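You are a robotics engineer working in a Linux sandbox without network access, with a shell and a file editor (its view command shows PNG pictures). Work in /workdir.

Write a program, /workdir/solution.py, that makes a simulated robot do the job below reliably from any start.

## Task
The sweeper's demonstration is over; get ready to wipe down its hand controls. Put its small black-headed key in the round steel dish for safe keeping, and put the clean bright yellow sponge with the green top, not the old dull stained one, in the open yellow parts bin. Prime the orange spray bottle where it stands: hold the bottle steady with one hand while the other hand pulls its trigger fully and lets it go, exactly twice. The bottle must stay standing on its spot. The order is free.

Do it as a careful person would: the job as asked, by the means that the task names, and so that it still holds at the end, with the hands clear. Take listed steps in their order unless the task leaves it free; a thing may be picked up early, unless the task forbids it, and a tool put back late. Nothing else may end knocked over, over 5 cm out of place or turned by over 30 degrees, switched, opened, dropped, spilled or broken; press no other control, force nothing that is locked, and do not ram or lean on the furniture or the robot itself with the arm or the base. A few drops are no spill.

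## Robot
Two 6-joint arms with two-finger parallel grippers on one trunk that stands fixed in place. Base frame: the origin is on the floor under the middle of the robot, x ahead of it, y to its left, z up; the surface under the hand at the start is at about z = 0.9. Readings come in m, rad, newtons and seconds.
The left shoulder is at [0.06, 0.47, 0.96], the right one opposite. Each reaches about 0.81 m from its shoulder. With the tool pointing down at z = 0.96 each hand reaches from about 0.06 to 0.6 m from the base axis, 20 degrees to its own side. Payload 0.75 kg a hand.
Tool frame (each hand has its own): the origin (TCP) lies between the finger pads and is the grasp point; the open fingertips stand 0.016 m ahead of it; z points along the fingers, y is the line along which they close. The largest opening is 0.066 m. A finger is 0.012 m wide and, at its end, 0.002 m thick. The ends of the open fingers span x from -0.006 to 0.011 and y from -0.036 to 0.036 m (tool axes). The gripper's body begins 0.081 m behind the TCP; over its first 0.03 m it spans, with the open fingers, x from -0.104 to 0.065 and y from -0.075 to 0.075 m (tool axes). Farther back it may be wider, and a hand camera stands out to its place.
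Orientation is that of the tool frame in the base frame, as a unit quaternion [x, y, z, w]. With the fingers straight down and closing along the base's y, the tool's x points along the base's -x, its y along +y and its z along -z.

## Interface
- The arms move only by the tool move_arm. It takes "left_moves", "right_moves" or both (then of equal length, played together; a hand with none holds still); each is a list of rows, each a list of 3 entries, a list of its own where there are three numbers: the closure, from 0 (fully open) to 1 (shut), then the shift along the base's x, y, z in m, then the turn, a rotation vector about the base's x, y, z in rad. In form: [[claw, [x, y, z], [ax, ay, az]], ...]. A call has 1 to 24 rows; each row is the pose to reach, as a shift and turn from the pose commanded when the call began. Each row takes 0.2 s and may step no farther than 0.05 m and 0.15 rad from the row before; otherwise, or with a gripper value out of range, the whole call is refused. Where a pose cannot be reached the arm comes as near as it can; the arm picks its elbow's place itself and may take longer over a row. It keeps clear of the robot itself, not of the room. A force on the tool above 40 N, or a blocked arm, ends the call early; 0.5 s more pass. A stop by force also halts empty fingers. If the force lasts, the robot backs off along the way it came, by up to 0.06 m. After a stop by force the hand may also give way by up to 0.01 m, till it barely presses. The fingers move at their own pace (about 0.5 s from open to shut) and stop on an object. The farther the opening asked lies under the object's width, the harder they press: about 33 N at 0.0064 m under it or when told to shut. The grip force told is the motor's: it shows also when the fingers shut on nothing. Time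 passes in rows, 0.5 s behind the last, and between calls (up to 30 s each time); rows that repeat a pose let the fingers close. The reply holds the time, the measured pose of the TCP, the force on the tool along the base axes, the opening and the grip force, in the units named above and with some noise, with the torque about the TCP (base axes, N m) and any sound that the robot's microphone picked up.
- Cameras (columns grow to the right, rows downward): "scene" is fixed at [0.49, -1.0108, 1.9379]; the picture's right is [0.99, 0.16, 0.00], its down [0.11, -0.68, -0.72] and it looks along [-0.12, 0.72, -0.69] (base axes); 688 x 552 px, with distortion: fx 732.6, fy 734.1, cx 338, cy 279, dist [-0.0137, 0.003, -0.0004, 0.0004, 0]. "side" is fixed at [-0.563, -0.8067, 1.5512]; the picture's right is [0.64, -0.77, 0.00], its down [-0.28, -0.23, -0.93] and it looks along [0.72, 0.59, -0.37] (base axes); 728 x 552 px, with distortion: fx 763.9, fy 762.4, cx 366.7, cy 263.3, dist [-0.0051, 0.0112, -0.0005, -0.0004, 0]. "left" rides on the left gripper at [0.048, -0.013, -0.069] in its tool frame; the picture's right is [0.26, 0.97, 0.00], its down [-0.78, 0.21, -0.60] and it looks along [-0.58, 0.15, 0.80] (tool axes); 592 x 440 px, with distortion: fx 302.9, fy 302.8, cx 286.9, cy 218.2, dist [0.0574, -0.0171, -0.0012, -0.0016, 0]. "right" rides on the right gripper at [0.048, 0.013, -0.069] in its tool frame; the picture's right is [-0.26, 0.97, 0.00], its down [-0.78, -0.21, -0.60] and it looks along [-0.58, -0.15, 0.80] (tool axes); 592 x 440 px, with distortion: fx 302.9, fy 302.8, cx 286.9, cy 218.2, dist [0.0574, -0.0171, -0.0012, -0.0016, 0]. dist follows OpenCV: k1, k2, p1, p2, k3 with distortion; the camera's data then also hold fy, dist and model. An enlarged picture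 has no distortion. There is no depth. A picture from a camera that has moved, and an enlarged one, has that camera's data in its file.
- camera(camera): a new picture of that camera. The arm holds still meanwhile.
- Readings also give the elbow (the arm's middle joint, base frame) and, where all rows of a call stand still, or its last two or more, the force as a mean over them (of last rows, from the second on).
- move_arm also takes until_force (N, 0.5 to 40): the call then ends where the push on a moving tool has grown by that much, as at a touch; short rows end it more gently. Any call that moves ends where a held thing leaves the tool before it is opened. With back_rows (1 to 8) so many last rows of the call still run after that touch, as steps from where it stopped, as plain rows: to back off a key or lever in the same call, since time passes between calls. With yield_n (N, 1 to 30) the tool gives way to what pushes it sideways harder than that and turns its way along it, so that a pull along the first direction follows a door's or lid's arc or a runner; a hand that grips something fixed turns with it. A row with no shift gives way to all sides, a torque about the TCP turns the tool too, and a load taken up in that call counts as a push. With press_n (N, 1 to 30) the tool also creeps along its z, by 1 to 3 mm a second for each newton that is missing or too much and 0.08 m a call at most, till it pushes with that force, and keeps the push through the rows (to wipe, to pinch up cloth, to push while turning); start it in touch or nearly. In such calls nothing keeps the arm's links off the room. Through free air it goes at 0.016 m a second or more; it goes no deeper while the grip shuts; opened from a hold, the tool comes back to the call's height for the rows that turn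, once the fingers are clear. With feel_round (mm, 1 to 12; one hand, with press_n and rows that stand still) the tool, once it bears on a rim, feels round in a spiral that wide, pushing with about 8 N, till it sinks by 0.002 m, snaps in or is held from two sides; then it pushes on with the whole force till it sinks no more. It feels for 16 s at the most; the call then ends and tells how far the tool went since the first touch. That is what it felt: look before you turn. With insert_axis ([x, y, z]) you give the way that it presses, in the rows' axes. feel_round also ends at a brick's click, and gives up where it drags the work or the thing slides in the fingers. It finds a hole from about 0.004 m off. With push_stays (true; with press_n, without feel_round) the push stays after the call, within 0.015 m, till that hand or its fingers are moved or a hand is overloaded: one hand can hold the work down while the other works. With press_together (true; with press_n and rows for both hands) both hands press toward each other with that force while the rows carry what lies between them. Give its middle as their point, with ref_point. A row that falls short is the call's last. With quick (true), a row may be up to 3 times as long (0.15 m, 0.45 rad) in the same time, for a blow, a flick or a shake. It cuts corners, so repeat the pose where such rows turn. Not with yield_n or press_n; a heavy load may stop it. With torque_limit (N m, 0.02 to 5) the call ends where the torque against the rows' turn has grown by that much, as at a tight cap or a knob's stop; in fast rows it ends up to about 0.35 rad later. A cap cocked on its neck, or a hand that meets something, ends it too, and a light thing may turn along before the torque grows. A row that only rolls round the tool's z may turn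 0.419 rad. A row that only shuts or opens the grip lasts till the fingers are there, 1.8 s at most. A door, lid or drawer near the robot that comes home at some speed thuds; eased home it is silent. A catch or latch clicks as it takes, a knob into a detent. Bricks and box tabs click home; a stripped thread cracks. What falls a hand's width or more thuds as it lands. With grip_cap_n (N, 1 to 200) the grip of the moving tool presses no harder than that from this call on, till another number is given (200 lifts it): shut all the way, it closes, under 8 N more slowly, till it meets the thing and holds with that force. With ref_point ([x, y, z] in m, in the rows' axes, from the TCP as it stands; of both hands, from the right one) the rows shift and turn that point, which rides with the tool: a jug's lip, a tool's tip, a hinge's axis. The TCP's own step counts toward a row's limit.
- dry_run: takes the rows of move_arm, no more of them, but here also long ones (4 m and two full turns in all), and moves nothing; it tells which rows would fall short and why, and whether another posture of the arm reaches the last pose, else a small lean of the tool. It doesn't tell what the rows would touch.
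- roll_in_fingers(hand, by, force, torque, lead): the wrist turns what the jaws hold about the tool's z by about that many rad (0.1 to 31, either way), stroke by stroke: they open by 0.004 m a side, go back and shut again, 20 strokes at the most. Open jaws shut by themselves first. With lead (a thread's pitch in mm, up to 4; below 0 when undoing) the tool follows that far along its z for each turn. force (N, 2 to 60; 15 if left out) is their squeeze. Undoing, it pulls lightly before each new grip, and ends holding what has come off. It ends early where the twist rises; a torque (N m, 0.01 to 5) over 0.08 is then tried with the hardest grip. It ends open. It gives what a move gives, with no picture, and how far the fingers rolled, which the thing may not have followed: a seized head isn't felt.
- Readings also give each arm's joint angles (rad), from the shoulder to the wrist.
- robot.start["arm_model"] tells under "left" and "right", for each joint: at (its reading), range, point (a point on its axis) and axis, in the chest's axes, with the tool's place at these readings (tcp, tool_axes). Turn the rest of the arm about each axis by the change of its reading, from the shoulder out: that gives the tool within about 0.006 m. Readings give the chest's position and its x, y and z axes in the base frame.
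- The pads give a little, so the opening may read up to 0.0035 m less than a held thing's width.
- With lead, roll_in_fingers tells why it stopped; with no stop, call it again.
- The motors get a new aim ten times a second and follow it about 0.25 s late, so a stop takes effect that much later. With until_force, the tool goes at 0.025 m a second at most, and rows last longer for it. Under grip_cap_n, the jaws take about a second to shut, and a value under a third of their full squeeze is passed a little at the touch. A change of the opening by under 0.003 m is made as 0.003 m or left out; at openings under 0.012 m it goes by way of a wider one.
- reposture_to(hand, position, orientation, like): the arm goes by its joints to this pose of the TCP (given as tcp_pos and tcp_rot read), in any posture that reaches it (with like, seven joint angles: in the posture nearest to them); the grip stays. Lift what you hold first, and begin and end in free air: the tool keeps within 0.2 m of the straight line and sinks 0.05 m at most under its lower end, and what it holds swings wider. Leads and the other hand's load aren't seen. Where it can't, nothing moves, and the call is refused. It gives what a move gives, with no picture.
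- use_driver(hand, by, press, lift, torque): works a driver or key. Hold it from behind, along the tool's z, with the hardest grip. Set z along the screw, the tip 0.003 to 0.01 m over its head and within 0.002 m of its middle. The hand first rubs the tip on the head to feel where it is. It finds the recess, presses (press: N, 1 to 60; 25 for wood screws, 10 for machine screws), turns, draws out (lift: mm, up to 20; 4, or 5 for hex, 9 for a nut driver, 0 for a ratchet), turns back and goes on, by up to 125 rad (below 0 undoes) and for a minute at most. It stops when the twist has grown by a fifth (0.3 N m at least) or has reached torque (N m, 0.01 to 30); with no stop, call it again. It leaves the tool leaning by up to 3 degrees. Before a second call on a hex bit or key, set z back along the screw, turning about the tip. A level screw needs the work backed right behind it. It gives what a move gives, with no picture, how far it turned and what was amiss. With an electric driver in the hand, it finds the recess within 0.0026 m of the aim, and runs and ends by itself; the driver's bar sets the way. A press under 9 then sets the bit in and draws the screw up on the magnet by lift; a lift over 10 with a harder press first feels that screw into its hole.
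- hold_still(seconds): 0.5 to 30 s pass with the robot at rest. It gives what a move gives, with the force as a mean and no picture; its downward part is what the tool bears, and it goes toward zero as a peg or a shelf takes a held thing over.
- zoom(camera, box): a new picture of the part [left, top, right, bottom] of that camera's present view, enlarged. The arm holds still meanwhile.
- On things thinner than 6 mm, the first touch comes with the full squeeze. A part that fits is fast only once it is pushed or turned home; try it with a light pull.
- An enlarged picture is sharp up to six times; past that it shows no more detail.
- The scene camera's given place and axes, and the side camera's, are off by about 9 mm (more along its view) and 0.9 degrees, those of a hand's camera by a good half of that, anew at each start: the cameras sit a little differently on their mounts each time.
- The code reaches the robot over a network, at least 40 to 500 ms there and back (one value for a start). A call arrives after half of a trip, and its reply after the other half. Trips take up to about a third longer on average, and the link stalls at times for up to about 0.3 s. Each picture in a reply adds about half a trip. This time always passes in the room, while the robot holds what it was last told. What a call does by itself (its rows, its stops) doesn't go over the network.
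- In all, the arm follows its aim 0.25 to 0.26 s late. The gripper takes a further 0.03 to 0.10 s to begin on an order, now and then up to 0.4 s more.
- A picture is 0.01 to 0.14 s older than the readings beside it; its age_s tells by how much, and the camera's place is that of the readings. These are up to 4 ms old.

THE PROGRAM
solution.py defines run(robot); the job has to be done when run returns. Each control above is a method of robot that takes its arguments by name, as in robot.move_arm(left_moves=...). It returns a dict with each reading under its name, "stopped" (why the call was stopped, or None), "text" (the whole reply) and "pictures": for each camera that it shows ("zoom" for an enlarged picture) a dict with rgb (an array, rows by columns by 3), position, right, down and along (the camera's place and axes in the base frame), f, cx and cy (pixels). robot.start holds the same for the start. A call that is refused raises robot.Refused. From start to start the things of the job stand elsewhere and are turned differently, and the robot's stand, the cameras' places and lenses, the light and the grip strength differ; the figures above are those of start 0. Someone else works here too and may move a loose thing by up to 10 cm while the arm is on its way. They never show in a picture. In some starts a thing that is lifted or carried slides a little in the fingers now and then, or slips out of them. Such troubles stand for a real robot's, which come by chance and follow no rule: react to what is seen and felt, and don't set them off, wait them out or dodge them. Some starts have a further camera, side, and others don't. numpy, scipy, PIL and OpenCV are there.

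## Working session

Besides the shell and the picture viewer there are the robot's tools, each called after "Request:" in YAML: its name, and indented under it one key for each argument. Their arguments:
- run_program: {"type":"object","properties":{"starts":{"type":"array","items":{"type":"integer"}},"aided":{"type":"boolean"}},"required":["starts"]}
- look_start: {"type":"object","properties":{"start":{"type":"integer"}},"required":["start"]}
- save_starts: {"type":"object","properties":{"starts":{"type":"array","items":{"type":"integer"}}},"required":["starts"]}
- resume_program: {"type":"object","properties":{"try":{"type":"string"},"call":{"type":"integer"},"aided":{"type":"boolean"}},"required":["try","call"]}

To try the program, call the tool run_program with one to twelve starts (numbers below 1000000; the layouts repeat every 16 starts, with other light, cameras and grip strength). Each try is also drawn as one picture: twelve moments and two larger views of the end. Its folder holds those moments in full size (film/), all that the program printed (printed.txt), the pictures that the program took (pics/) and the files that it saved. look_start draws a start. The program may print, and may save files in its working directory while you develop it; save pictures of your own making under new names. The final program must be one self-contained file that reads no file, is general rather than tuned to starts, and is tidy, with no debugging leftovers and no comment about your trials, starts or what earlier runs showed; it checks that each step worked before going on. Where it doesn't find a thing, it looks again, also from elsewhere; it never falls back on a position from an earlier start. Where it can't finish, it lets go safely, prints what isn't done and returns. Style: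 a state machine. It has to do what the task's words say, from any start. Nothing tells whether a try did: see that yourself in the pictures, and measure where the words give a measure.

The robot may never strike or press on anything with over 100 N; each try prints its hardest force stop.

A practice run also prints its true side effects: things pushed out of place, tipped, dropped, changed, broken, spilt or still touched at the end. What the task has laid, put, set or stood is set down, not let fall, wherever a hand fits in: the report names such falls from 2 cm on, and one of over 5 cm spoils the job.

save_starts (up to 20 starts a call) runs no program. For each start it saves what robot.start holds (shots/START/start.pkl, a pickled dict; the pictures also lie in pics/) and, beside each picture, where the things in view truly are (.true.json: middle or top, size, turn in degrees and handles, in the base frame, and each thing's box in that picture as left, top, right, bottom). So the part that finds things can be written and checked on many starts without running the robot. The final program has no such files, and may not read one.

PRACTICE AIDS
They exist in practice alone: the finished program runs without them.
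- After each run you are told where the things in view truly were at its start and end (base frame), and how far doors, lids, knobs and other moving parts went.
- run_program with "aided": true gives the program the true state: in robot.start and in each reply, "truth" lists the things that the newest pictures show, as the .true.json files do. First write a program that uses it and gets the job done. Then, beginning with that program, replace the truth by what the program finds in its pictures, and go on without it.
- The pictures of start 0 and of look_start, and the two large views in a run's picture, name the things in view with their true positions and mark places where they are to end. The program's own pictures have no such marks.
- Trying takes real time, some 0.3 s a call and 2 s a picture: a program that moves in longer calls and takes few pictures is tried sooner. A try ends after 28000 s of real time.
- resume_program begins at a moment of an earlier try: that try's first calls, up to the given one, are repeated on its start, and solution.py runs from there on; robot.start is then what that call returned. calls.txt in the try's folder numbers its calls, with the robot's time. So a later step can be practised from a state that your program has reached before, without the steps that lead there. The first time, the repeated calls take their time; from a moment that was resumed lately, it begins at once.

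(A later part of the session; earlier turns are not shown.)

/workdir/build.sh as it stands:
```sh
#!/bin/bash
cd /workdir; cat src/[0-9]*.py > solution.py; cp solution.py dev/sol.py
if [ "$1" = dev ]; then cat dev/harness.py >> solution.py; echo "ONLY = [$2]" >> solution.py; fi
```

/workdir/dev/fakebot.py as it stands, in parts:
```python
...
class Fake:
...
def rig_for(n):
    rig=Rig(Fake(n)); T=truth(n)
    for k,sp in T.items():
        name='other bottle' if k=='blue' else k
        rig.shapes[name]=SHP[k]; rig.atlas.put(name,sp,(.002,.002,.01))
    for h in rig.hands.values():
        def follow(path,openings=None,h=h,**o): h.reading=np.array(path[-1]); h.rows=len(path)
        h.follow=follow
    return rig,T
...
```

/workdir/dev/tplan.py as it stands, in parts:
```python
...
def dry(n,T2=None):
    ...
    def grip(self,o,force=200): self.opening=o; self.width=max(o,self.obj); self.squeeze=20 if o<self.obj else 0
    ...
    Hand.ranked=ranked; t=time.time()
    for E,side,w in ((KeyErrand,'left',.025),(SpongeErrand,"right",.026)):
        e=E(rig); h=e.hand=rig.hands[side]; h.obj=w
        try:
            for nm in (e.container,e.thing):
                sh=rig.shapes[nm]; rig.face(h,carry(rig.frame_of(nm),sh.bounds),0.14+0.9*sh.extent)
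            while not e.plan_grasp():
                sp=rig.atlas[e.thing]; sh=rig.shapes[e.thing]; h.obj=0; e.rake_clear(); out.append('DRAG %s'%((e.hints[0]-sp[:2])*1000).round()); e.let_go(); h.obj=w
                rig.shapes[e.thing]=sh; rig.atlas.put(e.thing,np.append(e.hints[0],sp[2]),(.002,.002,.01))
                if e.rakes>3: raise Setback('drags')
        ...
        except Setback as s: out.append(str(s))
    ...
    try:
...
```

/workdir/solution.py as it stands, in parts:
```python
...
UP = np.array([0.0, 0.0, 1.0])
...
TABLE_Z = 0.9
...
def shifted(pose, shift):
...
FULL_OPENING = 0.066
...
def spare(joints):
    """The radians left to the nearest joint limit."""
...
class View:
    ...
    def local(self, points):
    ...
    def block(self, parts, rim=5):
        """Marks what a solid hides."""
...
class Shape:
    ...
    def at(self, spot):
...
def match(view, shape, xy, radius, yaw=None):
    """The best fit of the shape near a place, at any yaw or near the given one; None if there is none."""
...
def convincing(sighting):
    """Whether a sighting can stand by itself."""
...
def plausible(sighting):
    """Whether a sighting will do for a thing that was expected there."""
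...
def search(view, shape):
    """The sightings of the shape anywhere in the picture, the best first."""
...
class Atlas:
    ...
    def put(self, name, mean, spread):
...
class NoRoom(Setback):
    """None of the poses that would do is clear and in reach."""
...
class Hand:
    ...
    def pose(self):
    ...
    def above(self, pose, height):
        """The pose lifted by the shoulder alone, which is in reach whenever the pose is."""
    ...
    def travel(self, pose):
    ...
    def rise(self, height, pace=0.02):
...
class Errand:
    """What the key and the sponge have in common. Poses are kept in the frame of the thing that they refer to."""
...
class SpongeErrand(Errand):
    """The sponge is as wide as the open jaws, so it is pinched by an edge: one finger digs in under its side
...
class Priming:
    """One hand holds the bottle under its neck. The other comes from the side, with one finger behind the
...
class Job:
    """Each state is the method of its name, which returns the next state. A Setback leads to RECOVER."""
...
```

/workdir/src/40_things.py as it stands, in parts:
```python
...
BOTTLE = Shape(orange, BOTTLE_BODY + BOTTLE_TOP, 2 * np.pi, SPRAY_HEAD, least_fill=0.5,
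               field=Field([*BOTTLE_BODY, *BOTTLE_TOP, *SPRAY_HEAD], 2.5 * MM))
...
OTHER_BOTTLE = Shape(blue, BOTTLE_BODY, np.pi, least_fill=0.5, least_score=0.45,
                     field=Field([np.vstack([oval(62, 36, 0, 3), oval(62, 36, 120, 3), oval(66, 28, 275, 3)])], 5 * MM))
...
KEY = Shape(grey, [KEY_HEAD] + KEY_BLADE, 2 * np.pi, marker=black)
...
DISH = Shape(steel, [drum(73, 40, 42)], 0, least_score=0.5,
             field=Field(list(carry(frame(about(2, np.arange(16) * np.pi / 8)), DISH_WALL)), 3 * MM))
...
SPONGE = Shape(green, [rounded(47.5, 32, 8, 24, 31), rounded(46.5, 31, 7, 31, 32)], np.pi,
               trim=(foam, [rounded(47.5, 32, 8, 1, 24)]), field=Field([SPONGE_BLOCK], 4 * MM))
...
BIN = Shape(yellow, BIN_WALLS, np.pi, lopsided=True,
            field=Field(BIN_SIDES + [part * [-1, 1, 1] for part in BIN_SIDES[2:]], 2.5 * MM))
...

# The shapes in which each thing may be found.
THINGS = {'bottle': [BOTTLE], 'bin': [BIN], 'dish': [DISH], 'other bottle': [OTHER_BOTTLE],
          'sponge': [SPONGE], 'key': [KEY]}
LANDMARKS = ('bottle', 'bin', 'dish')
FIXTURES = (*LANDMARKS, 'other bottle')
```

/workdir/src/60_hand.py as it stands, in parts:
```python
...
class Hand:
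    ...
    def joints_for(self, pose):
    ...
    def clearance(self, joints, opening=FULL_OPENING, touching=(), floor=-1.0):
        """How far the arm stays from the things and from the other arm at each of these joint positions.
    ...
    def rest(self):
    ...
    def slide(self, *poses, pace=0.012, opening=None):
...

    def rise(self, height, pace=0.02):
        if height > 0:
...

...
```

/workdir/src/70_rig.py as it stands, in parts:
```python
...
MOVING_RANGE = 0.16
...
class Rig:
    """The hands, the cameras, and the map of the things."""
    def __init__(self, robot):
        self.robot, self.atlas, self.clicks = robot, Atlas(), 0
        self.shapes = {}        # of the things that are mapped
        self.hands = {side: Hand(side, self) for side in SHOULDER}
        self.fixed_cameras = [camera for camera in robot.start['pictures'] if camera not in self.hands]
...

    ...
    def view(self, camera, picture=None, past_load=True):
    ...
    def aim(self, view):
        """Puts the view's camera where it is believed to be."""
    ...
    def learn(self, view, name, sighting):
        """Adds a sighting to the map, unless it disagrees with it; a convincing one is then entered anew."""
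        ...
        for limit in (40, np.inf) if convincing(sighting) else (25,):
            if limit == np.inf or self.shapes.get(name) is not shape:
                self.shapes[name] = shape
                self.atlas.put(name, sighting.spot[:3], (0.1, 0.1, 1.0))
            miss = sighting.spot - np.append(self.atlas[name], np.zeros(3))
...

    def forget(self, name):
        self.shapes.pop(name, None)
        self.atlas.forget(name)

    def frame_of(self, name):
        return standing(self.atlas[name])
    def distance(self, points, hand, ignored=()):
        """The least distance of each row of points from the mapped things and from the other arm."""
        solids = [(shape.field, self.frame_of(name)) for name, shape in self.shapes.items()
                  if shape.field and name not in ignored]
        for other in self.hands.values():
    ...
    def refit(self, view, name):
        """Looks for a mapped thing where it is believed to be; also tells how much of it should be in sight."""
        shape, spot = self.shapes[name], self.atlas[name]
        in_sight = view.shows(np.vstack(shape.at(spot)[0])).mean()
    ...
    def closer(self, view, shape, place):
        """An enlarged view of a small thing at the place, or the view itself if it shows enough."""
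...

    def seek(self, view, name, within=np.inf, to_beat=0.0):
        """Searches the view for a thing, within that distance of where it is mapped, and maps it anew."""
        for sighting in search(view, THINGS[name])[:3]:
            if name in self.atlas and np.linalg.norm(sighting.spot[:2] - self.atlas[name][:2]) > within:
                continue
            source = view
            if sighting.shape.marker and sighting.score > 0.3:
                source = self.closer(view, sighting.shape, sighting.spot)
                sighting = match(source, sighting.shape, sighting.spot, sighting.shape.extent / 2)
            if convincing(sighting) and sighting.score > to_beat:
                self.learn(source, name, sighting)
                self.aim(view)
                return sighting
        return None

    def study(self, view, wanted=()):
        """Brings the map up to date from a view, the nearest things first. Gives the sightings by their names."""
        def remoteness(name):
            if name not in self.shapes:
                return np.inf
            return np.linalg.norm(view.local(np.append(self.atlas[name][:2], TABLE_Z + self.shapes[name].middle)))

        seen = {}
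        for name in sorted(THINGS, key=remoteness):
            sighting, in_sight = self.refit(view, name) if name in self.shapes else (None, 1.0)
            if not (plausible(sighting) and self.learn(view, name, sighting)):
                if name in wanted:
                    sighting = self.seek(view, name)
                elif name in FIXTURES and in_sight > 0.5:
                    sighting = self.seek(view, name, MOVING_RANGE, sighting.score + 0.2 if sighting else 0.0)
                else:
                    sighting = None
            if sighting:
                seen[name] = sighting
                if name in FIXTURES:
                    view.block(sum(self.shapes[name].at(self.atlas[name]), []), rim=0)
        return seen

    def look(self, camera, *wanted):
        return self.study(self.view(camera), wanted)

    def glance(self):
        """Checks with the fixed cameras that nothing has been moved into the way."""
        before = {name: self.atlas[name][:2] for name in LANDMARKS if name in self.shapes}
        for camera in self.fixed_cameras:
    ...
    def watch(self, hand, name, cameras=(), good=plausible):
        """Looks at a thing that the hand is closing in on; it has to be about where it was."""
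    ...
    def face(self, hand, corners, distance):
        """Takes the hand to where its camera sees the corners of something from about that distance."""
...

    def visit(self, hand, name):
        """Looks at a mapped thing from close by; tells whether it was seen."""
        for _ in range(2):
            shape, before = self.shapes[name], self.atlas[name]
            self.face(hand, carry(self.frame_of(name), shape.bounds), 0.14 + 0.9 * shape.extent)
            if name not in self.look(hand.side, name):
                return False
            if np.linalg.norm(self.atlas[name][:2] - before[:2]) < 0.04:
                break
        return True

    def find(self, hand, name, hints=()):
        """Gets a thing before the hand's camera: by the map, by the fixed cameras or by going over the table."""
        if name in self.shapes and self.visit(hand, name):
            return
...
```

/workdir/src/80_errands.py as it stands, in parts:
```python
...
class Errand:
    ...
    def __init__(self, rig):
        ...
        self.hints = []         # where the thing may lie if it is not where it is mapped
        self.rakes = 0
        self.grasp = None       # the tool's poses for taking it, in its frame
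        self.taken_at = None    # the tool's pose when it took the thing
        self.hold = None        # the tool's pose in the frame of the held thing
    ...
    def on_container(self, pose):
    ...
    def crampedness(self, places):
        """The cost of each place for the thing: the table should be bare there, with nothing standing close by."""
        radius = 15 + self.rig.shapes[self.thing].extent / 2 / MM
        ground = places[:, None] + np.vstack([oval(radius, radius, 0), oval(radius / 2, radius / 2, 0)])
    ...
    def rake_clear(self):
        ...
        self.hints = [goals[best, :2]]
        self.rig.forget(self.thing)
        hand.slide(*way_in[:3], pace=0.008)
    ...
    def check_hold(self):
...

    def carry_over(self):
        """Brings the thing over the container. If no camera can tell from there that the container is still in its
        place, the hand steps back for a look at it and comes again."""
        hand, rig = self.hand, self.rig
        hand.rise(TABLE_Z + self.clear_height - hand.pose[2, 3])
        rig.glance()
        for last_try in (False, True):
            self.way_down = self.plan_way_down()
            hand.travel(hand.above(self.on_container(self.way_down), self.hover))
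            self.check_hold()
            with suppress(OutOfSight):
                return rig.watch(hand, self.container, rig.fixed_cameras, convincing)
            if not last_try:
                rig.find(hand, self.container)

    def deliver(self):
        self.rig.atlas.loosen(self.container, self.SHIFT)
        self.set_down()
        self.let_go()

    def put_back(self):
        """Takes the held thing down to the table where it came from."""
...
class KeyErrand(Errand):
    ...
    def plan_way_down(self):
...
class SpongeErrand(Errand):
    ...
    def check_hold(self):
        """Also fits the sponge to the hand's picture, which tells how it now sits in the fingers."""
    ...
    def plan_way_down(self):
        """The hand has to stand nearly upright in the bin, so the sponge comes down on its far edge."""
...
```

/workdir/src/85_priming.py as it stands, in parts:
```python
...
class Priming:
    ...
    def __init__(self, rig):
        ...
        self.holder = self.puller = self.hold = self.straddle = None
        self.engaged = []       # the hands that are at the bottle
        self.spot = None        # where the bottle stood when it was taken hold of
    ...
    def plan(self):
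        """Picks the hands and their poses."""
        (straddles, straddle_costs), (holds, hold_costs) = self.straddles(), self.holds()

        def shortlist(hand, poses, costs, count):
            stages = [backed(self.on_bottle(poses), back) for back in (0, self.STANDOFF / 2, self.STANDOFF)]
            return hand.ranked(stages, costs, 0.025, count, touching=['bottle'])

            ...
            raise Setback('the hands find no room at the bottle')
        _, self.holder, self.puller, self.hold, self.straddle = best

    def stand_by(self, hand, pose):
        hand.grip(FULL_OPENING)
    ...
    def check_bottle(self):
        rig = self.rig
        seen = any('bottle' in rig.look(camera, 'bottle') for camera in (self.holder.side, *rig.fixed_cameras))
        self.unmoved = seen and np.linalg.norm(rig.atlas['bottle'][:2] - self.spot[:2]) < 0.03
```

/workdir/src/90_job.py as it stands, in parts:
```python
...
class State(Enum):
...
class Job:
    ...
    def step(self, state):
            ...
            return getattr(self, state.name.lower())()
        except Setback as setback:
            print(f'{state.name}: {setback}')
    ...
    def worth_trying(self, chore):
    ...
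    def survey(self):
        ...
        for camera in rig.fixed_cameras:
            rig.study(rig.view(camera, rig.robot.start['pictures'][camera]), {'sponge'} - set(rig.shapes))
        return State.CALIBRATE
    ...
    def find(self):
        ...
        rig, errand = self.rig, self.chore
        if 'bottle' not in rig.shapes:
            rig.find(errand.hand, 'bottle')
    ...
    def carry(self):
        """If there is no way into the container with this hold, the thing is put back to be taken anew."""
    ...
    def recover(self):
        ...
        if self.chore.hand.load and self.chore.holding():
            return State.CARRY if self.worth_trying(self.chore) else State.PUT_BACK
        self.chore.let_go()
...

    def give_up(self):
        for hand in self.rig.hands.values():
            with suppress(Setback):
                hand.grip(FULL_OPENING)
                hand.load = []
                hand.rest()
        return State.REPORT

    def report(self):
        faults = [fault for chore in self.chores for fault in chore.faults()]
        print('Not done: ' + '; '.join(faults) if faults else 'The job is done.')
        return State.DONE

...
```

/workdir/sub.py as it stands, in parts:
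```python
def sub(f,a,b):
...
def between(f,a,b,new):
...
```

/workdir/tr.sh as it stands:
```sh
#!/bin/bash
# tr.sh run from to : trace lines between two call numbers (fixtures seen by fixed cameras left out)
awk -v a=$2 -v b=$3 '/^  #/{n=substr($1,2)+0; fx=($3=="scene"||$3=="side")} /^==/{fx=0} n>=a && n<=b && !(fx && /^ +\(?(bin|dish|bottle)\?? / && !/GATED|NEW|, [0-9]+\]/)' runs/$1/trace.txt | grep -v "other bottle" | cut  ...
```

```bash
cd /workdir && python - <<'EOF'
from sub import *
f='src/40_things.py'
between(f,"# The shapes in which each thing may be found.","LANDMARKS","""THINGS = {'bottle': BOTTLE, 'bin': BIN, 'dish': DISH, 'other bottle': OTHER_BOTTLE, 'sponge': SPONGE, 'key': KEY}
""")
f='src/70_rig.py'
sub(f,"        self.shapes = {}        # of the things that are mapped\n","")
sub(f,"""            if limit == np.inf or self.shapes.get(name) is not shape:
                self.shapes[name] = shape
                self.atlas.put(""","""            if limit == np.inf or name not in self.atlas:
                self.atlas.put(""")
sub(f,"""    def forget(self, name):
        self.shapes.pop(name, None)
        self.atlas.forget(name)

""","")
sub(f,"""for name, shape in self.shapes.items()
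                  if shape.field and name not in ignored]""","""for name, shape in THINGS.items()
                  if shape.field and name in self.atlas and name not in ignored]""")
sub(f,"shape, spot = self.shapes[name], self.atlas[name]","shape, spot = THINGS[name], self.atlas[name]")
between(f,"    def seek(self, view","    def look(self",'''    def seek(self, view, name, within=np.inf, to_beat=0.0):
        """Searches the view for a thing, within that distance of where it is mapped, and maps it anew."""
        shape = THINGS[name]
        for sighting in search(view, shape)[:3]:
            if name in self.atlas and np.linalg.norm(sighting.spot[:2] - self.atlas[name][:2]) > within:
                continue
            source = view
            if shape.marker and sighting.score > 0.3:
                source = self.closer(view, shape, sighting.spot)
                sighting = match(source, shape, sighting.spot, shape.extent / 2)
            if convincing(sighting) and sighting.score > to_beat:
                self.learn(source, name, sighting)
                self.aim(view)
                return sighting
        return None

    def sight(self, view, name, wanted):
        """Maps a thing from the view. If it is not where it is expected, it is searched for: anywhere if it is
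        wanted, and nearby if it is a fixture that should be in sight."""
        sighting, in_sight = self.refit(view, name) if name in self.atlas else (None, 1.0)
        if plausible(sighting) and self.learn(view, name, sighting):
            return sighting
        if wanted:
            return self.seek(view, name)
        if name in FIXTURES and in_sight > 0.5:
            return self.seek(view, name, MOVING_RANGE, sighting.score + 0.2 if sighting else 0.0)
        return None

    def study(self, view, wanted=()):
        """Brings the map up to date from a view, the nearest things first. Gives the sightings by their names."""
        def remoteness(name):
            if name not in self.atlas:
                return np.inf
            return np.linalg.norm(view.local(np.append(self.atlas[name][:2], TABLE_Z + THINGS[name].middle)))

        seen = {}
        for name in sorted(THINGS, key=remoteness):
            sighting = self.sight(view, name, name in wanted)
            if sighting:
                seen[name] = sighting
                if name in FIXTURES:
                    view.block(sum(THINGS[name].at(self.atlas[name]), []), rim=0)
        return seen

''')
sub(f,"for name in LANDMARKS if name in self.shapes}","for name in LANDMARKS if name in self.atlas}")
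between(f,"    def visit(self","    def find(self",'''    def visit(self, hand, name):
        """Looks at a mapped thing from close by; tells whether it was seen."""
        shape = THINGS[name]
        for _ in range(2):
            before = self.atlas[name]
            self.face(hand, carry(self.frame_of(name), shape.bounds), 0.14 + 0.9 * shape.extent)
            if name not in self.look(hand.side, name):
                return False
            if np.linalg.norm(self.atlas[name][:2] - before[:2]) < 0.04:
                break
        return True

''')
sub(f,"if name in self.shapes and self.visit","if name in self.atlas and self.visit")
f='src/80_errands.py'
sub(f,"self.rig.shapes[self.thing].extent","THINGS[self.thing].extent")
s=open(f).read().replace("self.rig.forget(","self.rig.atlas.forget("); open(f,'w').write(s)
sub(f,"""            if not last_try:
                rig.find(hand, self.container)
""","""            if not last_try:
                any(self.container in rig.look(camera, self.container) for camera in rig.fixed_cameras)
""")
between(f,"    def carry_over(self)","    def deliver",'''    def carry_over(self):
        """Brings the thing over the container. If no camera can tell from there that the container is still in its
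        place, the hand steps back for a look at it and comes again."""
        hand, rig = self.hand, self.rig
        self.carries += 1
        hand.rise(TABLE_Z + self.clear_height - hand.pose[2, 3])
        rig.glance()
        self.arrive()
        try:
            rig.watch(hand, self.container, rig.fixed_cameras, convincing)
        except OutOfSight:
            if not rig.visit(hand, self.container):
                rig.locate(self.container)
            self.arrive()

    def arrive(self):
        self.way_down = self.plan_way_down()
        self.hand.travel(self.hand.above(self.on_container(self.way_down), self.hover))
        self.check_hold()

''')
sub(f,"        self.rakes = 0\n","        self.rakes = 0\n        self.carries = 0        # the tries to deliver it with the present hold\n")
sub(f,"""        self.rig.atlas.forget(self.thing)
        with suppress(Slip):
            self.hand.rise(0.04""","""        self.rig.atlas.forget(self.thing)
        self.carries = 0
        with suppress(Slip):
            self.hand.rise(0.04""")
f='src/70_rig.py'
sub(f,"""    def glance(self):""","""    def locate(self, name):
        \"\"\"Looks for a thing with the fixed cameras; tells whether it was seen.\"\"\"
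        return any(name in self.look(camera, name) for camera in self.fixed_cameras)

    def glance(self):""")
f='src/85_priming.py'
sub(f,"seen = any('bottle' in rig.look(camera, 'bottle') for camera in (self.holder.side, *rig.fixed_cameras))","seen = 'bottle' in rig.look(self.holder.side, 'bottle') or rig.locate('bottle')")
f='src/90_job.py'
sub(f,"{'sponge'} - set(rig.shapes))","() if 'sponge' in rig.atlas else ['sponge'])")
sub(f,"if 'bottle' not in rig.shapes:","if 'bottle' not in rig.atlas:")
sub(f,"return State.CARRY if self.worth_trying(self.chore) else State.PUT_BACK","return State.CARRY if self.worth_trying(self.chore) and self.chore.carries < 3 else State.PUT_BACK")
s=open('dev/harness.py').read().replace("self.shapes","self.atlas"); open('dev/harness.py','w').write(s)
sub('dev/fakebot.py',"rig=Rig(Fake(n));","rig=Rig(Fake(n)); rig.shapes=dict(THINGS);")
EOF
./build.sh dev; python -c "import solution"; python -m pyflakes solution.py 2>/dev/null | head; sed -n '/def find(self, hand/,/def calibrate/p' src/70_rig.py
```

```text
    def find(self, hand, name, hints=()):
        """Gets a thing before the hand's camera: by the map, by the fixed cameras or by going over the table."""
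        if name in self.atlas and self.visit(hand, name):
            return
        for camera in self.fixed_cameras:
            if name in self.look(camera, name) and self.visit(hand, name):
                return
        for place in [*hints, *lookouts(hand)]:
            self.face(hand, np.array([[*place, TABLE_Z]]), 0.42)
            if name in self.look(hand.side, name) and self.visit(hand, name):
                return
        raise Setback(f'the {name} was not found')

    def calibrate(self, hand):
```

```bash
cd /workdir && python - <<'EOF'
from sub import *
f='src/80_errands.py'
between(f,"        self.arrive()\n        try:","    def deliver",'''        if not self.arrive():
            if not rig.visit(hand, self.container):
                rig.locate(self.container)
            self.arrive()

    def arrive(self):
        """Goes over the container; tells whether a camera then shows it in its place."""
        self.way_down = self.plan_way_down()
        self.hand.travel(self.hand.above(self.on_container(self.way_down), self.hover))
        self.check_hold()
        try:
            self.rig.watch(self.hand, self.container, self.rig.fixed_cameras, convincing)
        except OutOfSight:
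            return False
        return True

''')
f='src/60_hand.py'
sub(f,"""    def rise(self, height""",'''    def sink(self):
        """Lowers the hand straight down, as far as there is room."""
        poses = shifted(self.pose, -np.arange(0, 0.4, 0.004)[:, None] * UP)
        joints = self.joints_for(poses)
        free = (self.clearance(joints, self.width, floor=0.0) > 0) & (spare(joints) > 0)
        self.slide(poses[np.cumprod(free[1:]).sum()])

    def rise(self, height''')
f='src/90_job.py'
between(f,"    def give_up(self)","    def report",'''    def give_up(self):
        for hand in self.rig.hands.values():
            with suppress(Setback):
                if hand.load:
                    hand.sink()
            with suppress(Setback):
                hand.load = []
                hand.grip(FULL_OPENING)
                hand.rest()
        return State.REPORT

''')
sub(f,"except Setback as setback:","except (Setback, ValueError, cv2.error) as setback:")
f='src/85_priming.py'
sub(f,"""        self.engaged = []       # the hands""","""        self.tried = []         # the poses that have been planned before
        self.engaged = []       # the hands""")
sub(f,'''        """Picks the hands and their poses."""''','''        """Picks the hands and their poses, leaning away from those that have been tried."""''')
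sub(f,"""        def shortlist(hand, poses, costs, count):
""","""        def shortlist(hand, poses, costs, count):
            costs = costs + sum(0.4 * (abs(poses - pose).max((1, 2)) < 0.25) for pose in self.tried)
""")
sub(f,"""        _, self.holder, self.puller, self.hold, self.straddle = best
""","""        _, self.holder, self.puller, self.hold, self.straddle = best
        self.tried += [self.hold, self.straddle]
""")
EOF
./build.sh dev; cat > dev/exp_noside.py <<'EOF'

_run = run
def run(robot):
    robot.start['pictures'].pop('side', None); _run(robot)
EOF
cat dev/exp_noside.py >> solution.py; python -c "import solution"; sed -i 's/rig.shapes\[e.thing\]=sh; //' dev/tplan.py; cd dev; python tplan.py 6 11; cd ..
```

```text
6 1.9/1.2 c12 e1.58 DRAG [-70.   0.] 0.1/0.0 c28 e1.58 0.3/0.2 c23 e1.02 | 0.4/0.3 c21 e1.80 1.6/0.7 c13 e1.54 | pull r az -96 dip 6 cam d; hold az 180 dip -0 z 138 cam d apart 23 e1.37 1.52 w0.71 1.10 4.8s
11 0.2/0.1 c25 e1.37 0.2/0.0 c19 e1.34 | 2.0/0.2 c9 e0.88 2.8/1.3 c10 e1.09 | pull r az -84 dip -6 cam d; hold az 170 dip -0 z 138 cam d apart 18 e0.62 1.92 w0.33 0.97 4.9s
```

Request:
run_program:
  starts: [51,60,48,49,52,54,55,57,58,61,62,63]

```text
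start 51: the program ran to its end; ended at 200 s after 164 calls; force stops 0; side effects: none; picture: runs/034_start51/film.png
truly, at the start (base frame, m): sweeper key middle [0.47, 0.099, 0.903], turned -180.0 degrees; steel parts dish middle [0.512, 0.304, 0.921], turned 32.0 degrees; sponge middle [0.588, -0.168, 0.916]; parts bin middle [0.508, -0.399, 0.962], turned -160.0 degrees; degreaser spray middle [0.553, 0.029, 1.035], turned -155.0 degrees; degreaser spray trigger middle [0.586, 0.045, 1.125], turned to -0.0 degrees (shut 0.0, open 20.0); glass cleaner spray trigger middle [0.686, -0.533, 1.125], turned to -0.0 degrees (shut 0.0, open 20.0)
truly, at the end (base frame, m): sweeper key middle [0.514, 0.301, 0.917], turned -163.0 degrees; steel parts dish middle [0.512, 0.304, 0.921], turned 32.0 degrees; sponge middle [0.533, -0.441, 0.92]; parts bin middle [0.508, -0.399, 0.962], turned -160.0 degrees; degreaser spray middle [0.555, 0.03, 1.035], turned -155.0 degrees; degreaser spray trigger middle [0.588, 0.045, 1.125], turned to -0.0 degrees (shut 0.0, open 20.0); glass cleaner spray trigger middle [0.686, -0.533, 1.125], turned to -0.0 degrees (shut 0.0, open 20.0)
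truly, parts that move: degreaser spray trigger turns from 0 (shut) to 20 (open) degrees: -0 at the start, -0 to 20 on the way, -0 at the end; glass cleaner spray trigger turns from 0 (shut) to 20 (open) degrees: -0 at the start, -0 to -0 on the way, -0 at the end
The job is done.
max force 25 heard [(131, 'click'), (144, 'click')]

start 60: the program ran to its end; ended at 249 s after 171 calls; force stops 0; side effects: none; picture: runs/034_start60/film.png
truly, at the start (base frame, m): sweeper key middle [0.47, 0.199, 0.903], turned -180.0 degrees; steel parts dish middle [0.585, 0.321, 0.921], turned -169.0 degrees; sponge middle [0.586, -0.124, 0.916]; parts bin middle [0.491, -0.364, 0.962], turned -158.0 degrees; degreaser spray middle [0.614, 0.007, 1.035], turned 66.0 degrees; degreaser spray trigger middle [0.599, -0.027, 1.125], turned to -0.0 degrees (shut 0.0, open 20.0); glass cleaner spray trigger middle [0.686, -0.433, 1.125], turned to -0.0 degrees (shut 0.0, open 20.0)
truly, at the end (base frame, m): sweeper key middle [0.586, 0.32, 0.917], turned -152.0 degrees; steel parts dish middle [0.585, 0.321, 0.921], turned -169.0 degrees; sponge middle [0.5, -0.418, 0.92]; parts bin middle [0.491, -0.364, 0.962], turned -158.0 degrees; degreaser spray middle [0.614, 0.006, 1.035], turned 66.0 degrees; degreaser spray trigger middle [0.6, -0.028, 1.125], turned to -0.0 degrees (shut 0.0, open 20.0); glass cleaner spray trigger middle [0.686, -0.433, 1.125], turned to -0.0 degrees (shut 0.0, open 20.0)
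truly, parts that move: degreaser spray trigger turns from 0 (shut) to 20 (open) degrees: -0 at the start, -0 to 20 on the way, -0 at the end; glass cleaner spray trigger turns from 0 (shut) to 20 (open) degrees: -0 at the start, -0 to -0 on the way, -0 at the end
The job is done.
max force 29 heard [(138, 'click'), (153, 'click')]

start 48: the program ran to its end; ended at 209 s after 176 calls; force stops 0; side effects: none; picture: runs/034_start48/film.png
truly, at the start (base frame, m): sweeper key middle [0.37, 0.099, 0.903], turned -180.0 degrees; steel parts dish middle [0.366, 0.245, 0.921], turned 78.0 degrees; sponge middle [0.35, -0.114, 0.916]; parts bin middle [0.404, -0.361, 0.962], turned 154.0 degrees; degreaser spray middle [0.574, 0.002, 1.035], turned -62.0 degrees; degreaser spray trigger middle [0.557, 0.035, 1.125], turned to -0.0 degrees (shut 0.0, open 20.0); glass cleaner spray trigger middle [0.586, -0.533, 1.125], turned to -0.0 degrees (shut 0.0, open 20.0); glass cleaner spray middle [0.62, -0.52, 1.035], turned 20.0 degrees; measuring jug middle [0.64, 0.52, 0.972], turned -80.0 degrees
truly, at the end (base frame, m): sweeper key middle [0.367, 0.244, 0.917], turned -162.0 degrees; steel parts dish middle [0.366, 0.245, 0.921], turned 78.0 degrees; sponge middle [0.428, -0.324, 0.92]; parts bin middle [0.412, -0.348, 0.962], turned 154.0 degrees; degreaser spray middle [0.575, 0.002, 1.035], turned -62.0 degrees; degreaser spray trigger middle [0.558, 0.035, 1.125], turned to -0.0 degrees (shut 0.0, open 20.0); glass cleaner spray trigger middle [0.586, -0.533, 1.125], turned to -0.0 degrees (shut 0.0, open 20.0); glass cleaner spray middle [0.62, -0.52, 1.035], turned 20.0 degrees; measuring jug middle [0.64, 0.52, 0.972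], turned -80.0 degrees
truly, parts that move: degreaser spray trigger turns from 0 (shut) to 20 (open) degrees: -0 at the start, -0 to 20 on the way, -0 at the end; glass cleaner spray trigger turns from 0 (shut) to 20 (open) degrees: -0 at the start, -0 to -0 on the way, -0 at the end
The job is done.
max force 23 heard [(139, 'click'), (156, 'click')]

start 49: the program ran to its end; ended at 214 s after 175 calls; force stops 0; side effects: none; picture: runs/034_start49/film.png
truly, at the start (base frame, m): sweeper key middle [0.37, 0.199, 0.903], turned -180.0 degrees; steel parts dish middle [0.463, 0.348, 0.921], turned -165.0 degrees; sponge middle [0.515, -0.085, 0.916]; parts bin middle [0.413, -0.301, 0.962], turned -3.0 degrees; degreaser spray middle [0.408, 0.11, 1.035], turned -16.0 degrees; degreaser spray trigger middle [0.372, 0.12, 1.125], turned to -0.0 degrees (shut 0.0, open 20.0); glass cleaner spray trigger middle [0.586, -0.433, 1.125], turned to -0.0 degrees (shut 0.0, open 20.0); glass cleaner spray middle [0.62, -0.42, 1.035], turned 20.0 degrees
truly, at the end (base frame, m): sweeper key middle [0.465, 0.345, 0.917], turned -165.0 degrees; steel parts dish middle [0.463, 0.348, 0.921], turned -165.0 degrees; sponge middle [0.406, -0.361, 0.92]; parts bin middle [0.413, -0.301, 0.962], turned -3.0 degrees; degreaser spray middle [0.409, 0.108, 1.035], turned -16.0 degrees; degreaser spray trigger middle [0.374, 0.119, 1.125], turned to -0.0 degrees (shut 0.0, open 20.0); glass cleaner spray trigger middle [0.586, -0.433, 1.125], turned to -0.0 degrees (shut 0.0, open 20.0); glass cleaner spray middle [0.62, -0.42, 1.035], turned 20.0 degrees
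truly, parts that move: degreaser spray trigger turns from 0 (shut) to 20 (open) degrees: -0 at the start, -0 to 20 on the way, -0 at the end; glass cleaner spray trigger turns from 0 (shut) to 20 (open) degrees: -0 at the start, -0 to -0 on the way, -0 at the end
The job is done.
max force 24 heard [(136, 'click'), (157, 'click')]

start 52: the program ran to its end; ended at 250 s after 187 calls; force stops 0; side effects: none; picture: runs/034_start52/film.png
truly, at the start (base frame, m): sweeper key middle [0.47, 0.099, 0.903], turned -180.0 degrees; steel parts dish middle [0.518, 0.282, 0.921], turned -136.0 degrees; sponge middle [0.593, -0.181, 0.916]; parts bin middle [0.489, -0.411, 0.962], turned -40.0 degrees; degreaser spray middle [0.546, -0.064, 1.035], turned -176.0 degrees; degreaser spray trigger middle [0.583, -0.062, 1.125], turned to -0.0 degrees (shut 0.0, open 20.0); glass cleaner spray trigger middle [0.686, -0.533, 1.125], turned to -0.0 degrees (shut 0.0, open 20.0)
truly, at the end (base frame, m): sweeper key middle [0.518, 0.282, 0.917], turned -152.0 degrees; steel parts dish middle [0.518, 0.282, 0.921], turned -136.0 degrees; sponge middle [0.502, -0.383, 0.92]; parts bin middle [0.489, -0.411, 0.962], turned -40.0 degrees; degreaser spray middle [0.549, -0.063, 1.035], turned -179.0 degrees; degreaser spray trigger middle [0.585, -0.062, 1.125], turned to -0.0 degrees (shut 0.0, open 20.0); glass cleaner spray trigger middle [0.686, -0.533, 1.125], turned to -0.0 degrees (shut 0.0, open 20.0)
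truly, parts that move: degreaser spray trigger turns from 0 (shut) to 20 (open) degrees: -0 at the start, -0 to 20 on the way, -0 at the end; glass cleaner spray trigger turns from 0 (shut) to 20 (open) degrees: -0 at the start, -0 to -0 on the way, -0 at the end
PICK: the key is not to be seen
The job is done.
max force 27 heard [(152, 'click'), (167, 'click')]

start 54: the program ran to its end; ended at 342 s after 194 calls; force stops 0; side effects: none; picture: runs/034_start54/film.png
truly, at the start (base frame, m): sweeper key middle [0.47, 0.149, 0.903], turned -180.0 degrees; steel parts dish middle [0.571, 0.182, 0.921], turned 5.0 degrees; sponge middle [0.439, -0.14, 0.916]; parts bin middle [0.51, -0.362, 0.962], turned 95.0 degrees; degreaser spray middle [0.474, 0.035, 1.035], turned -4.0 degrees; degreaser spray trigger middle [0.437, 0.037, 1.125], turned to -0.0 degrees (shut 0.0, open 20.0); glass cleaner spray trigger middle [0.686, -0.483, 1.125], turned to -0.0 degrees (shut 0.0, open 20.0)
truly, at the end (base frame, m): sweeper key middle [0.574, 0.181, 0.917], turned -166.0 degrees; steel parts dish middle [0.571, 0.182, 0.921], turned 5.0 degrees; sponge middle [0.565, -0.355, 0.92]; parts bin middle [0.51, -0.362, 0.962], turned 94.0 degrees; degreaser spray middle [0.475, 0.034, 1.035], turned -4.0 degrees; degreaser spray trigger middle [0.439, 0.036, 1.125], turned to -0.0 degrees (shut 0.0, open 20.0); glass cleaner spray trigger middle [0.686, -0.483, 1.125], turned to -0.0 degrees (shut 0.0, open 20.0)
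truly, parts that move: degreaser spray trigger turns from 0 (shut) to 20 (open) degrees: -0 at the start, -0 to 20 on the way, -0 at the end; glass cleaner spray trigger turns from 0 (shut) to 20 (open) degrees: -0 at the start, -0 to -0 on the way, -0 at the end
The job is done.
max force 28 heard [(162, 'click'), (176, 'click')]

start 55: the program ran to its end; ended at 242 s after 178 calls; force stops 0; side effects: none; picture: runs/034_start55/film.png
truly, at the start (base frame, m): sweeper key middle [0.42, 0.199, 0.903], turned -180.0 degrees; steel parts dish middle [0.521, 0.302, 0.921], turned 3.0 degrees; sponge middle [0.491, -0.098, 0.916]; parts bin middle [0.512, -0.345, 0.962], turned 1.0 degrees; degreaser spray middle [0.544, 0.083, 1.035], turned 13.0 degrees; degreaser spray trigger middle [0.508, 0.075, 1.125], turned to -0.0 degrees (shut 0.0, open 20.0); glass cleaner spray trigger middle [0.636, -0.433, 1.125], turned to -0.0 degrees (shut 0.0, open 20.0); glass cleaner spray middle [0.67, -0.42, 1.035], turned 20.0 degrees
truly, at the end (base frame, m): sweeper key middle [0.521, 0.302, 0.917], turned -164.0 degrees; steel parts dish middle [0.521, 0.302, 0.921], turned 3.0 degrees; sponge middle [0.521, -0.381, 0.92]; parts bin middle [0.512, -0.345, 0.962], turned 1.0 degrees; degreaser spray middle [0.544, 0.084, 1.035], turned 13.0 degrees; degreaser spray trigger middle [0.509, 0.076, 1.125], turned to -0.0 degrees (shut 0.0, open 20.0); glass cleaner spray trigger middle [0.636, -0.433, 1.125], turned to -0.0 degrees (shut 0.0, open 20.0); glass cleaner spray middle [0.67, -0.42, 1.035], turned 20.0 degrees
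truly, parts that move: degreaser spray trigger turns from 0 (shut) to 20 (open) degrees: -0 at the start, -0 to 20 on the way, -0 at the end; glass cleaner spray trigger turns from 0 (shut) to 20 (open) degrees: -0 at the start, -0 to -0 on the way, -0 at the end
The job is done.
max force 25 heard [(141, 'click'), (158, 'click')]

start 57: the program ran to its end; ended at 212 s after 180 calls; force stops 0; side effects: none; picture: runs/034_start57/film.png
truly, at the start (base frame, m): sweeper key middle [0.37, 0.199, 0.903], turned -180.0 degrees; steel parts dish middle [0.413, 0.364, 0.921], turned -42.0 degrees; sponge middle [0.499, -0.07, 0.916]; parts bin middle [0.406, -0.284, 0.962], turned 70.0 degrees; degreaser spray middle [0.365, 0.039, 1.035], turned 153.0 degrees; degreaser spray trigger middle [0.398, 0.022, 1.125], turned to -0.0 degrees (shut 0.0, open 20.0); glass cleaner spray trigger middle [0.586, -0.433, 1.125], turned to -0.0 degrees (shut 0.0, open 20.0); glass cleaner spray middle [0.62, -0.42, 1.035], turned 20.0 degrees; measuring jug middle [0.64, 0.62, 0.972], turned -80.0 degrees; torch middle [0.63, 0.33, 0.922], turned -90.0 degrees
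truly, at the end (base frame, m): sweeper key middle [0.413, 0.362, 0.917], turned -150.0 degrees; steel parts dish middle [0.413, 0.364, 0.921], turned -42.0 degrees; sponge middle [0.41, -0.285, 0.92]; parts bin middle [0.406, -0.284, 0.962], turned 70.0 degrees; degreaser spray middle [0.367, 0.036, 1.035], turned 153.0 degrees; degreaser spray trigger middle [0.4, 0.02, 1.125], turned to -0.0 degrees (shut 0.0, open 20.0); glass cleaner spray trigger middle [0.586, -0.433, 1.125], turned to -0.0 degrees (shut 0.0, open 20.0); glass cleaner spray middle [0.62, -0.42, 1.035], turned 20.0 degrees
truly, parts that move: degreaser spray trigger turns from 0 (shut) to 20 (open) degrees: -0 at the start, -0 to 20 on the way, -0 at the end; glass cleaner spray trigger turns from 0 (shut) to 20 (open) degrees: -0 at the start, -0 to -0 on the way, -0 at the end
The job is done.
max force 21 heard [(147, 'click'), (160, 'click')]

start 58: the program ran to its end; ended at 230 s after 172 calls; force stops 0; side effects: none; picture: runs/034_start58/film.png
truly, at the start (base frame, m): sweeper key middle [0.42, 0.249, 0.903], turned -180.0 degrees; steel parts dish middle [0.545, 0.459, 0.921], turned 165.0 degrees; sponge middle [0.492, -0.048, 0.916]; parts bin middle [0.445, -0.228, 0.962], turned 87.0 degrees; degreaser spray middle [0.487, 0.167, 1.035], turned -178.0 degrees; degreaser spray trigger middle [0.524, 0.169, 1.125], turned to -0.0 degrees (shut 0.0, open 20.0); glass cleaner spray trigger middle [0.636, -0.383, 1.125], turned to -0.0 degrees (shut 0.0, open 20.0); glass cleaner spray middle [0.67, -0.37, 1.035], turned 20.0 degrees
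truly, at the end (base frame, m): sweeper key middle [0.55, 0.458, 0.917], turned -149.0 degrees; steel parts dish middle [0.545, 0.459, 0.921], turned 165.0 degrees; sponge middle [0.456, -0.233, 0.92]; parts bin middle [0.445, -0.228, 0.962], turned 87.0 degrees; degreaser spray middle [0.489, 0.167, 1.035], turned -176.0 degrees; degreaser spray trigger middle [0.525, 0.17, 1.125], turned to -0.0 degrees (shut 0.0, open 20.0); glass cleaner spray trigger middle [0.636, -0.383, 1.125], turned to -0.0 degrees (shut 0.0, open 20.0); glass cleaner spray middle [0.67, -0.37, 1.035], turned 20.0 degrees
truly, parts that move: degreaser spray trigger turns from 0 (shut) to 20 (open) degrees: -0 at the start, -0 to 20 on the way, -0 at the end; glass cleaner spray trigger turns from 0 (shut) to 20 (open) degrees: -0 at the start, -0 to -0 on the way, -0 at the end
The job is done.
max force 27 heard [(139, 'click'), (152, 'click')]

start 61: the program ran to its end; ended at 233 s after 200 calls; force stops 0; side effects: none; picture: runs/034_start61/film.png
truly, at the start (base frame, m): sweeper key middle [0.42, 0.149, 0.903], turned -180.0 degrees; steel parts dish middle [0.527, 0.328, 0.921], turned -158.0 degrees; sponge middle [0.441, -0.034, 0.916]; parts bin middle [0.404, -0.375, 0.962], turned 0.0 degrees; degreaser spray middle [0.587, -0.03, 1.035], turned -79.0 degrees; degreaser spray trigger middle [0.58, 0.006, 1.125], turned to -0.0 degrees (shut 0.0, open 20.0); glass cleaner spray trigger middle [0.636, -0.483, 1.125], turned to -0.0 degrees (shut 0.0, open 20.0); glass cleaner spray middle [0.67, -0.47, 1.035], turned 20.0 degrees; measuring jug middle [0.69, 0.57, 0.972], turned -80.0 degrees
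truly, at the end (base frame, m): sweeper key middle [0.53, 0.326, 0.917], turned -149.0 degrees; steel parts dish middle [0.527, 0.328, 0.921], turned -158.0 degrees; sponge middle [0.398, -0.435, 0.92]; parts bin middle [0.404, -0.375, 0.962], turned 0.0 degrees; degreaser spray middle [0.587, -0.029, 1.035], turned -79.0 degrees; degreaser spray trigger middle [0.58, 0.007, 1.125], turned to -0.0 degrees (shut 0.0, open 20.0); glass cleaner spray trigger middle [0.636, -0.483, 1.125], turned to -0.0 degrees (shut 0.0, open 20.0); glass cleaner spray middle [0.67, -0.47, 1.035], turned 20.0 degrees
truly, parts that move: degreaser spray trigger turns from 0 (shut) to 20 (open) degrees: -0 at the start, -0 to 20 on the way, -0 at the end; glass cleaner spray trigger turns from 0 (shut) to 20 (open) degrees: -0 at the start, -0 to -0 on the way, -0 at the end
PICK: the key is not to be seen
The job is done.
max force 28 heard [(167, 'click'), (182, 'click')]

start 62: the program ran to its end; ended at 214 s after 181 calls; force stops 0; side effects: none; picture: runs/034_start62/film.png
truly, at the start (base frame, m): sweeper key middle [0.47, 0.149, 0.903], turned -180.0 degrees; steel parts dish middle [0.591, 0.278, 0.921], turned 134.0 degrees; sponge middle [0.6, -0.136, 0.916]; parts bin middle [0.527, -0.409, 0.962], turned 173.0 degrees; degreaser spray middle [0.558, 0.065, 1.035], turned -33.0 degrees; degreaser spray trigger middle [0.527, 0.085, 1.125], turned to -0.0 degrees (shut 0.0, open 20.0); glass cleaner spray trigger middle [0.686, -0.483, 1.125], turned to -0.0 degrees (shut 0.0, open 20.0)
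truly, at the end (base frame, m): sweeper key middle [0.59, 0.28, 0.917], turned -135.0 degrees; steel parts dish middle [0.591, 0.278, 0.921], turned 134.0 degrees; sponge middle [0.532, -0.359, 0.92]; parts bin middle [0.527, -0.409, 0.962], turned 173.0 degrees; degreaser spray middle [0.556, 0.068, 1.035], turned -42.0 degrees; degreaser spray trigger middle [0.528, 0.093, 1.125], turned to -0.0 degrees (shut 0.0, open 20.0); glass cleaner spray trigger middle [0.686, -0.483, 1.125], turned to -0.0 degrees (shut 0.0, open 20.0)
truly, parts that move: degreaser spray trigger turns from 0 (shut) to 20 (open) degrees: -0 at the start, -0 to 20 on the way, -0 at the end; glass cleaner spray trigger turns from 0 (shut) to 20 (open) degrees: -0 at the start, -0 to -0 on the way, -0 at the end
The job is done.
max force 29 heard [(147, 'click'), (161, 'click')]

start 63: the program ran to its end; ended at 279 s after 215 calls; force stops 0; side effects: none; picture: runs/034_start63/film.png
truly, at the start (base frame, m): sweeper key middle [0.42, 0.249, 0.903], turned -180.0 degrees; steel parts dish middle [0.526, 0.262, 0.921], turned 91.0 degrees; sponge middle [0.423, -0.066, 0.916]; parts bin middle [0.421, -0.291, 0.962], turned 170.0 degrees; degreaser spray middle [0.529, 0.064, 1.035], turned 156.0 degrees; degreaser spray trigger middle [0.563, 0.049, 1.125], turned to -0.0 degrees (shut 0.0, open 20.0); glass cleaner spray trigger middle [0.636, -0.383, 1.125], turned to -0.0 degrees (shut 0.0, open 20.0); glass cleaner spray middle [0.67, -0.37, 1.035], turned 20.0 degrees
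truly, at the end (base frame, m): sweeper key middle [0.528, 0.261, 0.917], turned -168.0 degrees; steel parts dish middle [0.526, 0.262, 0.921], turned 91.0 degrees; sponge middle [0.43, -0.237, 0.92]; parts bin middle [0.424, -0.281, 0.962], turned 169.0 degrees; degreaser spray middle [0.531, 0.063, 1.035], turned 156.0 degrees; degreaser spray trigger middle [0.564, 0.048, 1.125], turned to -0.0 degrees (shut 0.0, open 20.0); glass cleaner spray trigger middle [0.636, -0.383, 1.125], turned to -0.0 degrees (shut 0.0, open 20.0); glass cleaner spray middle [0.67, -0.37, 1.035], turned 20.0 degrees
truly, parts that move: degreaser spray trigger turns from 0 (shut) to 20 (open) degrees: -0 at the start, -0 to 20 on the way, -0 at the end; glass cleaner spray trigger turns from 0 (shut) to 20 (open) degrees: -0 at the start, -0 to -0 on the way, -0 at the end
The job is done.
max force 26 heard [(176, 'click'), (195, 'click')]
```

```bash
cd /workdir && for s in 52 61; do a=$(grep "== RECOVER Key" runs/034_start$s/trace.txt | head -1 | sed 's/.*call \([0-9]*\),.*/\1/'); echo $s $a; ./tr.sh 034_start$s $((a-8)) $((a+22)) 150 | grep -E "key|==" ; done; grep -n "^== " runs/034_start54/trace.txt | tr '\n' ' ' | sed 's/Errand at call//g'
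```

```text
52 25
     key 0.97 1.00 223 [-0.3 0.1 -8.8|0.9 -0.3 1.2] at 0.481 0.117 -90 chi [2]
== PICK KeyErrand at call 17, 16 s
     (key? 0.49 1.00 64 in sight 1.00)
     (key? 0.42 1.00 62 in sight 0.97)
     key 0.79 1.00 228 [-2.0 -2.8 -3.4|0.2 0.1 -0.5] at 0.477 0.114 -91 chi [1]
     (key? None in sight 1.00)
== RECOVER KeyErrand at call 25, 26 s
== CHOOSE KeyErrand at call 27, 29 s
== FIND KeyErrand at call 27, 29 s
     (key? 0.00 1.00 0 in sight 1.00)
     (key? None in sight 1.00)
     (key? 0.00 1.00 0 in sight 1.00)
     (key? None in sight 1.00)
     key 0.86 1.00 167 [-44.6 -38.8 -1.5|0.0 0.0 0.2] at 0.431 0.074 -89 chi [181, 0]
     (key? 0.28 1.00 52 in sight 1.00)
     key 0.94 1.00 218 [-1.0 -0.7 -0.8|0.0 0.0 0.5] at 0.430 0.073 -89 chi [0]
== PICK KeyErrand at call 37, 38 s
     (key? 0.35 1.00 56 in sight 1.00)
     key 0.91 1.00 262 [1.4 -1.7 -2.2|0.1 0.1 0.3] at 0.432 0.072 -89 chi [1]
     key 0.86 1.00 298 [-0.0 -0.3 -1.3|-0.0 -0.0 0.2] at 0.431 0.076 -89 chi [0]
== CARRY KeyErrand at call 47, 53 s
61 26
     key 0.72 1.00 54 [-1.4 3.8 -0.0|-0.0 -0.0 -0.1] at 0.428 0.162 -90 chi [0]
     key 0.94 1.00 225 [-5.1 2.7 -5.1|-0.1 0.1 0.7] at 0.423 0.162 -89 chi [1]
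== PICK KeyErrand at call 20, 18 s
     (key? 0.59 0.62 33 in sight 0.42)
     key 0.86 0.99 242 [0.0 0.8 -1.6|-0.0 0.0 0.8] at 0.426 0.163 -88 chi [0]
     (key? None in sight 1.00)
== RECOVER KeyErrand at call 26, 23 s
== CHOOSE KeyErrand at call 28, 26 s
== FIND KeyErrand at call 28, 26 s
     (key? None in sight 1.00)
     (key? 0.00 1.00 0 in sight 1.00)
     (key? None in sight 1.00)
     (key? 0.00 1.00 0 in sight 1.00)
     (key? 0.00 1.00 0 in sight 1.00)
     (key? None in sight 1.00)
     key 0.65 1.00 163 [39.5 65.4 -0.3|0.0 0.0 3.9] at 0.465 0.227 -85 chi [494, 0]
     key 0.79 1.00 58 [-1.2 3.7 -0.0|-0.0 -0.0 -0.2] at 0.463 0.231 -85 chi [0]
     key 0.96 1.00 225 [0.9 4.6 -0.5|0.0 -0.0 0.6] at 0.464 0.233 -84 chi [2]
== PICK KeyErrand at call 46, 41 s
1:== SURVEY NoneType at call 0, 0 s 7:== CALIBRATE NoneType at call 0, 0 s 20:== CHOOSE NoneType at call 8, 10 s 21:== FIND Key 8, 10 s 76:== MAKE_ROOM Key 24, 32 s 116:== CHOOSE Key 41, 67 s 117:== FIND Key 41, 67 s 157:== PICK Key 50, 77 s 192:== CARRY Key 64, 107 s 210:== SET_DOWN Key 69, 112 s 217:== FIND Key 74, 123 s 230:== CHOOSE Key 78, 126 s 238:== FIND Sponge 80, 132 s 263:== PICK Sponge 87, 143 s 294:== CARRY Sponge 100, 169 s 317:== SET_DOWN Sponge 107, 180 s 330:== FIND Sponge 117, 201 s 345:== CHOOSE Sponge 121, 204 s 352:== PLAN_PRIMING Priming at call 123, 211 s 391:== HOLD_BOTTLE Priming at call 133, 232 s 429:== REACH_TRIGGER Priming at call 149, 266 s 449:== PULL Priming at call 160, 280 s 454:== RELEASE Priming at call 164, 287 s 458:== REACH_TRIGGER Priming at call 167, 292 s 474:== PULL Priming at call 174, 300 s 479:== RELEASE Priming at call 178, 308 s 483:== LET_GO Priming at call 181, 312 s 490:== CHOOSE Priming at call 186, 321 s 515:== REPORT Priming at call 194, 341 s 
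```

```bash
cd /workdir && cat > dev/exp_paths.py <<'EOF'

_plan_grasp, _carry_over, _stand_by = SpongeErrand.plan_grasp, Errand.carry_over, Priming.stand_by
def plan_grasp(self):
    return _plan_grasp(self) and self.rakes > 0
def carry_over(self):
    if not getattr(self, 'forced', False):
        self.forced = True; _carry_over(self); print('forced put back'); raise NoRoom('forced')
    _carry_over(self)
def stand_by(self, hand, pose):
    _stand_by(self, hand, pose)
    if hand is self.holder and not getattr(self, 'forced', False):
        self.forced = True; A = self.rig.atlas; away = (A['bottle'][:2] - hand.pose[:2, 3]); away /= np.linalg.norm(away)
        A.mean[np.flatnonzero(A.owners == 'bottle')[:2]] += -0.03 * away + 0.05 * np.array([-away[1], away[0]]); print('forced bottle shift')
SpongeErrand.plan_grasp, Errand.carry_over, Priming.stand_by = plan_grasp, carry_over, stand_by
Job.PATIENCE = 7
EOF
./build.sh dev; cat dev/exp_paths.py >> solution.py; python -c "import solution"
```

```text
(no output)
```

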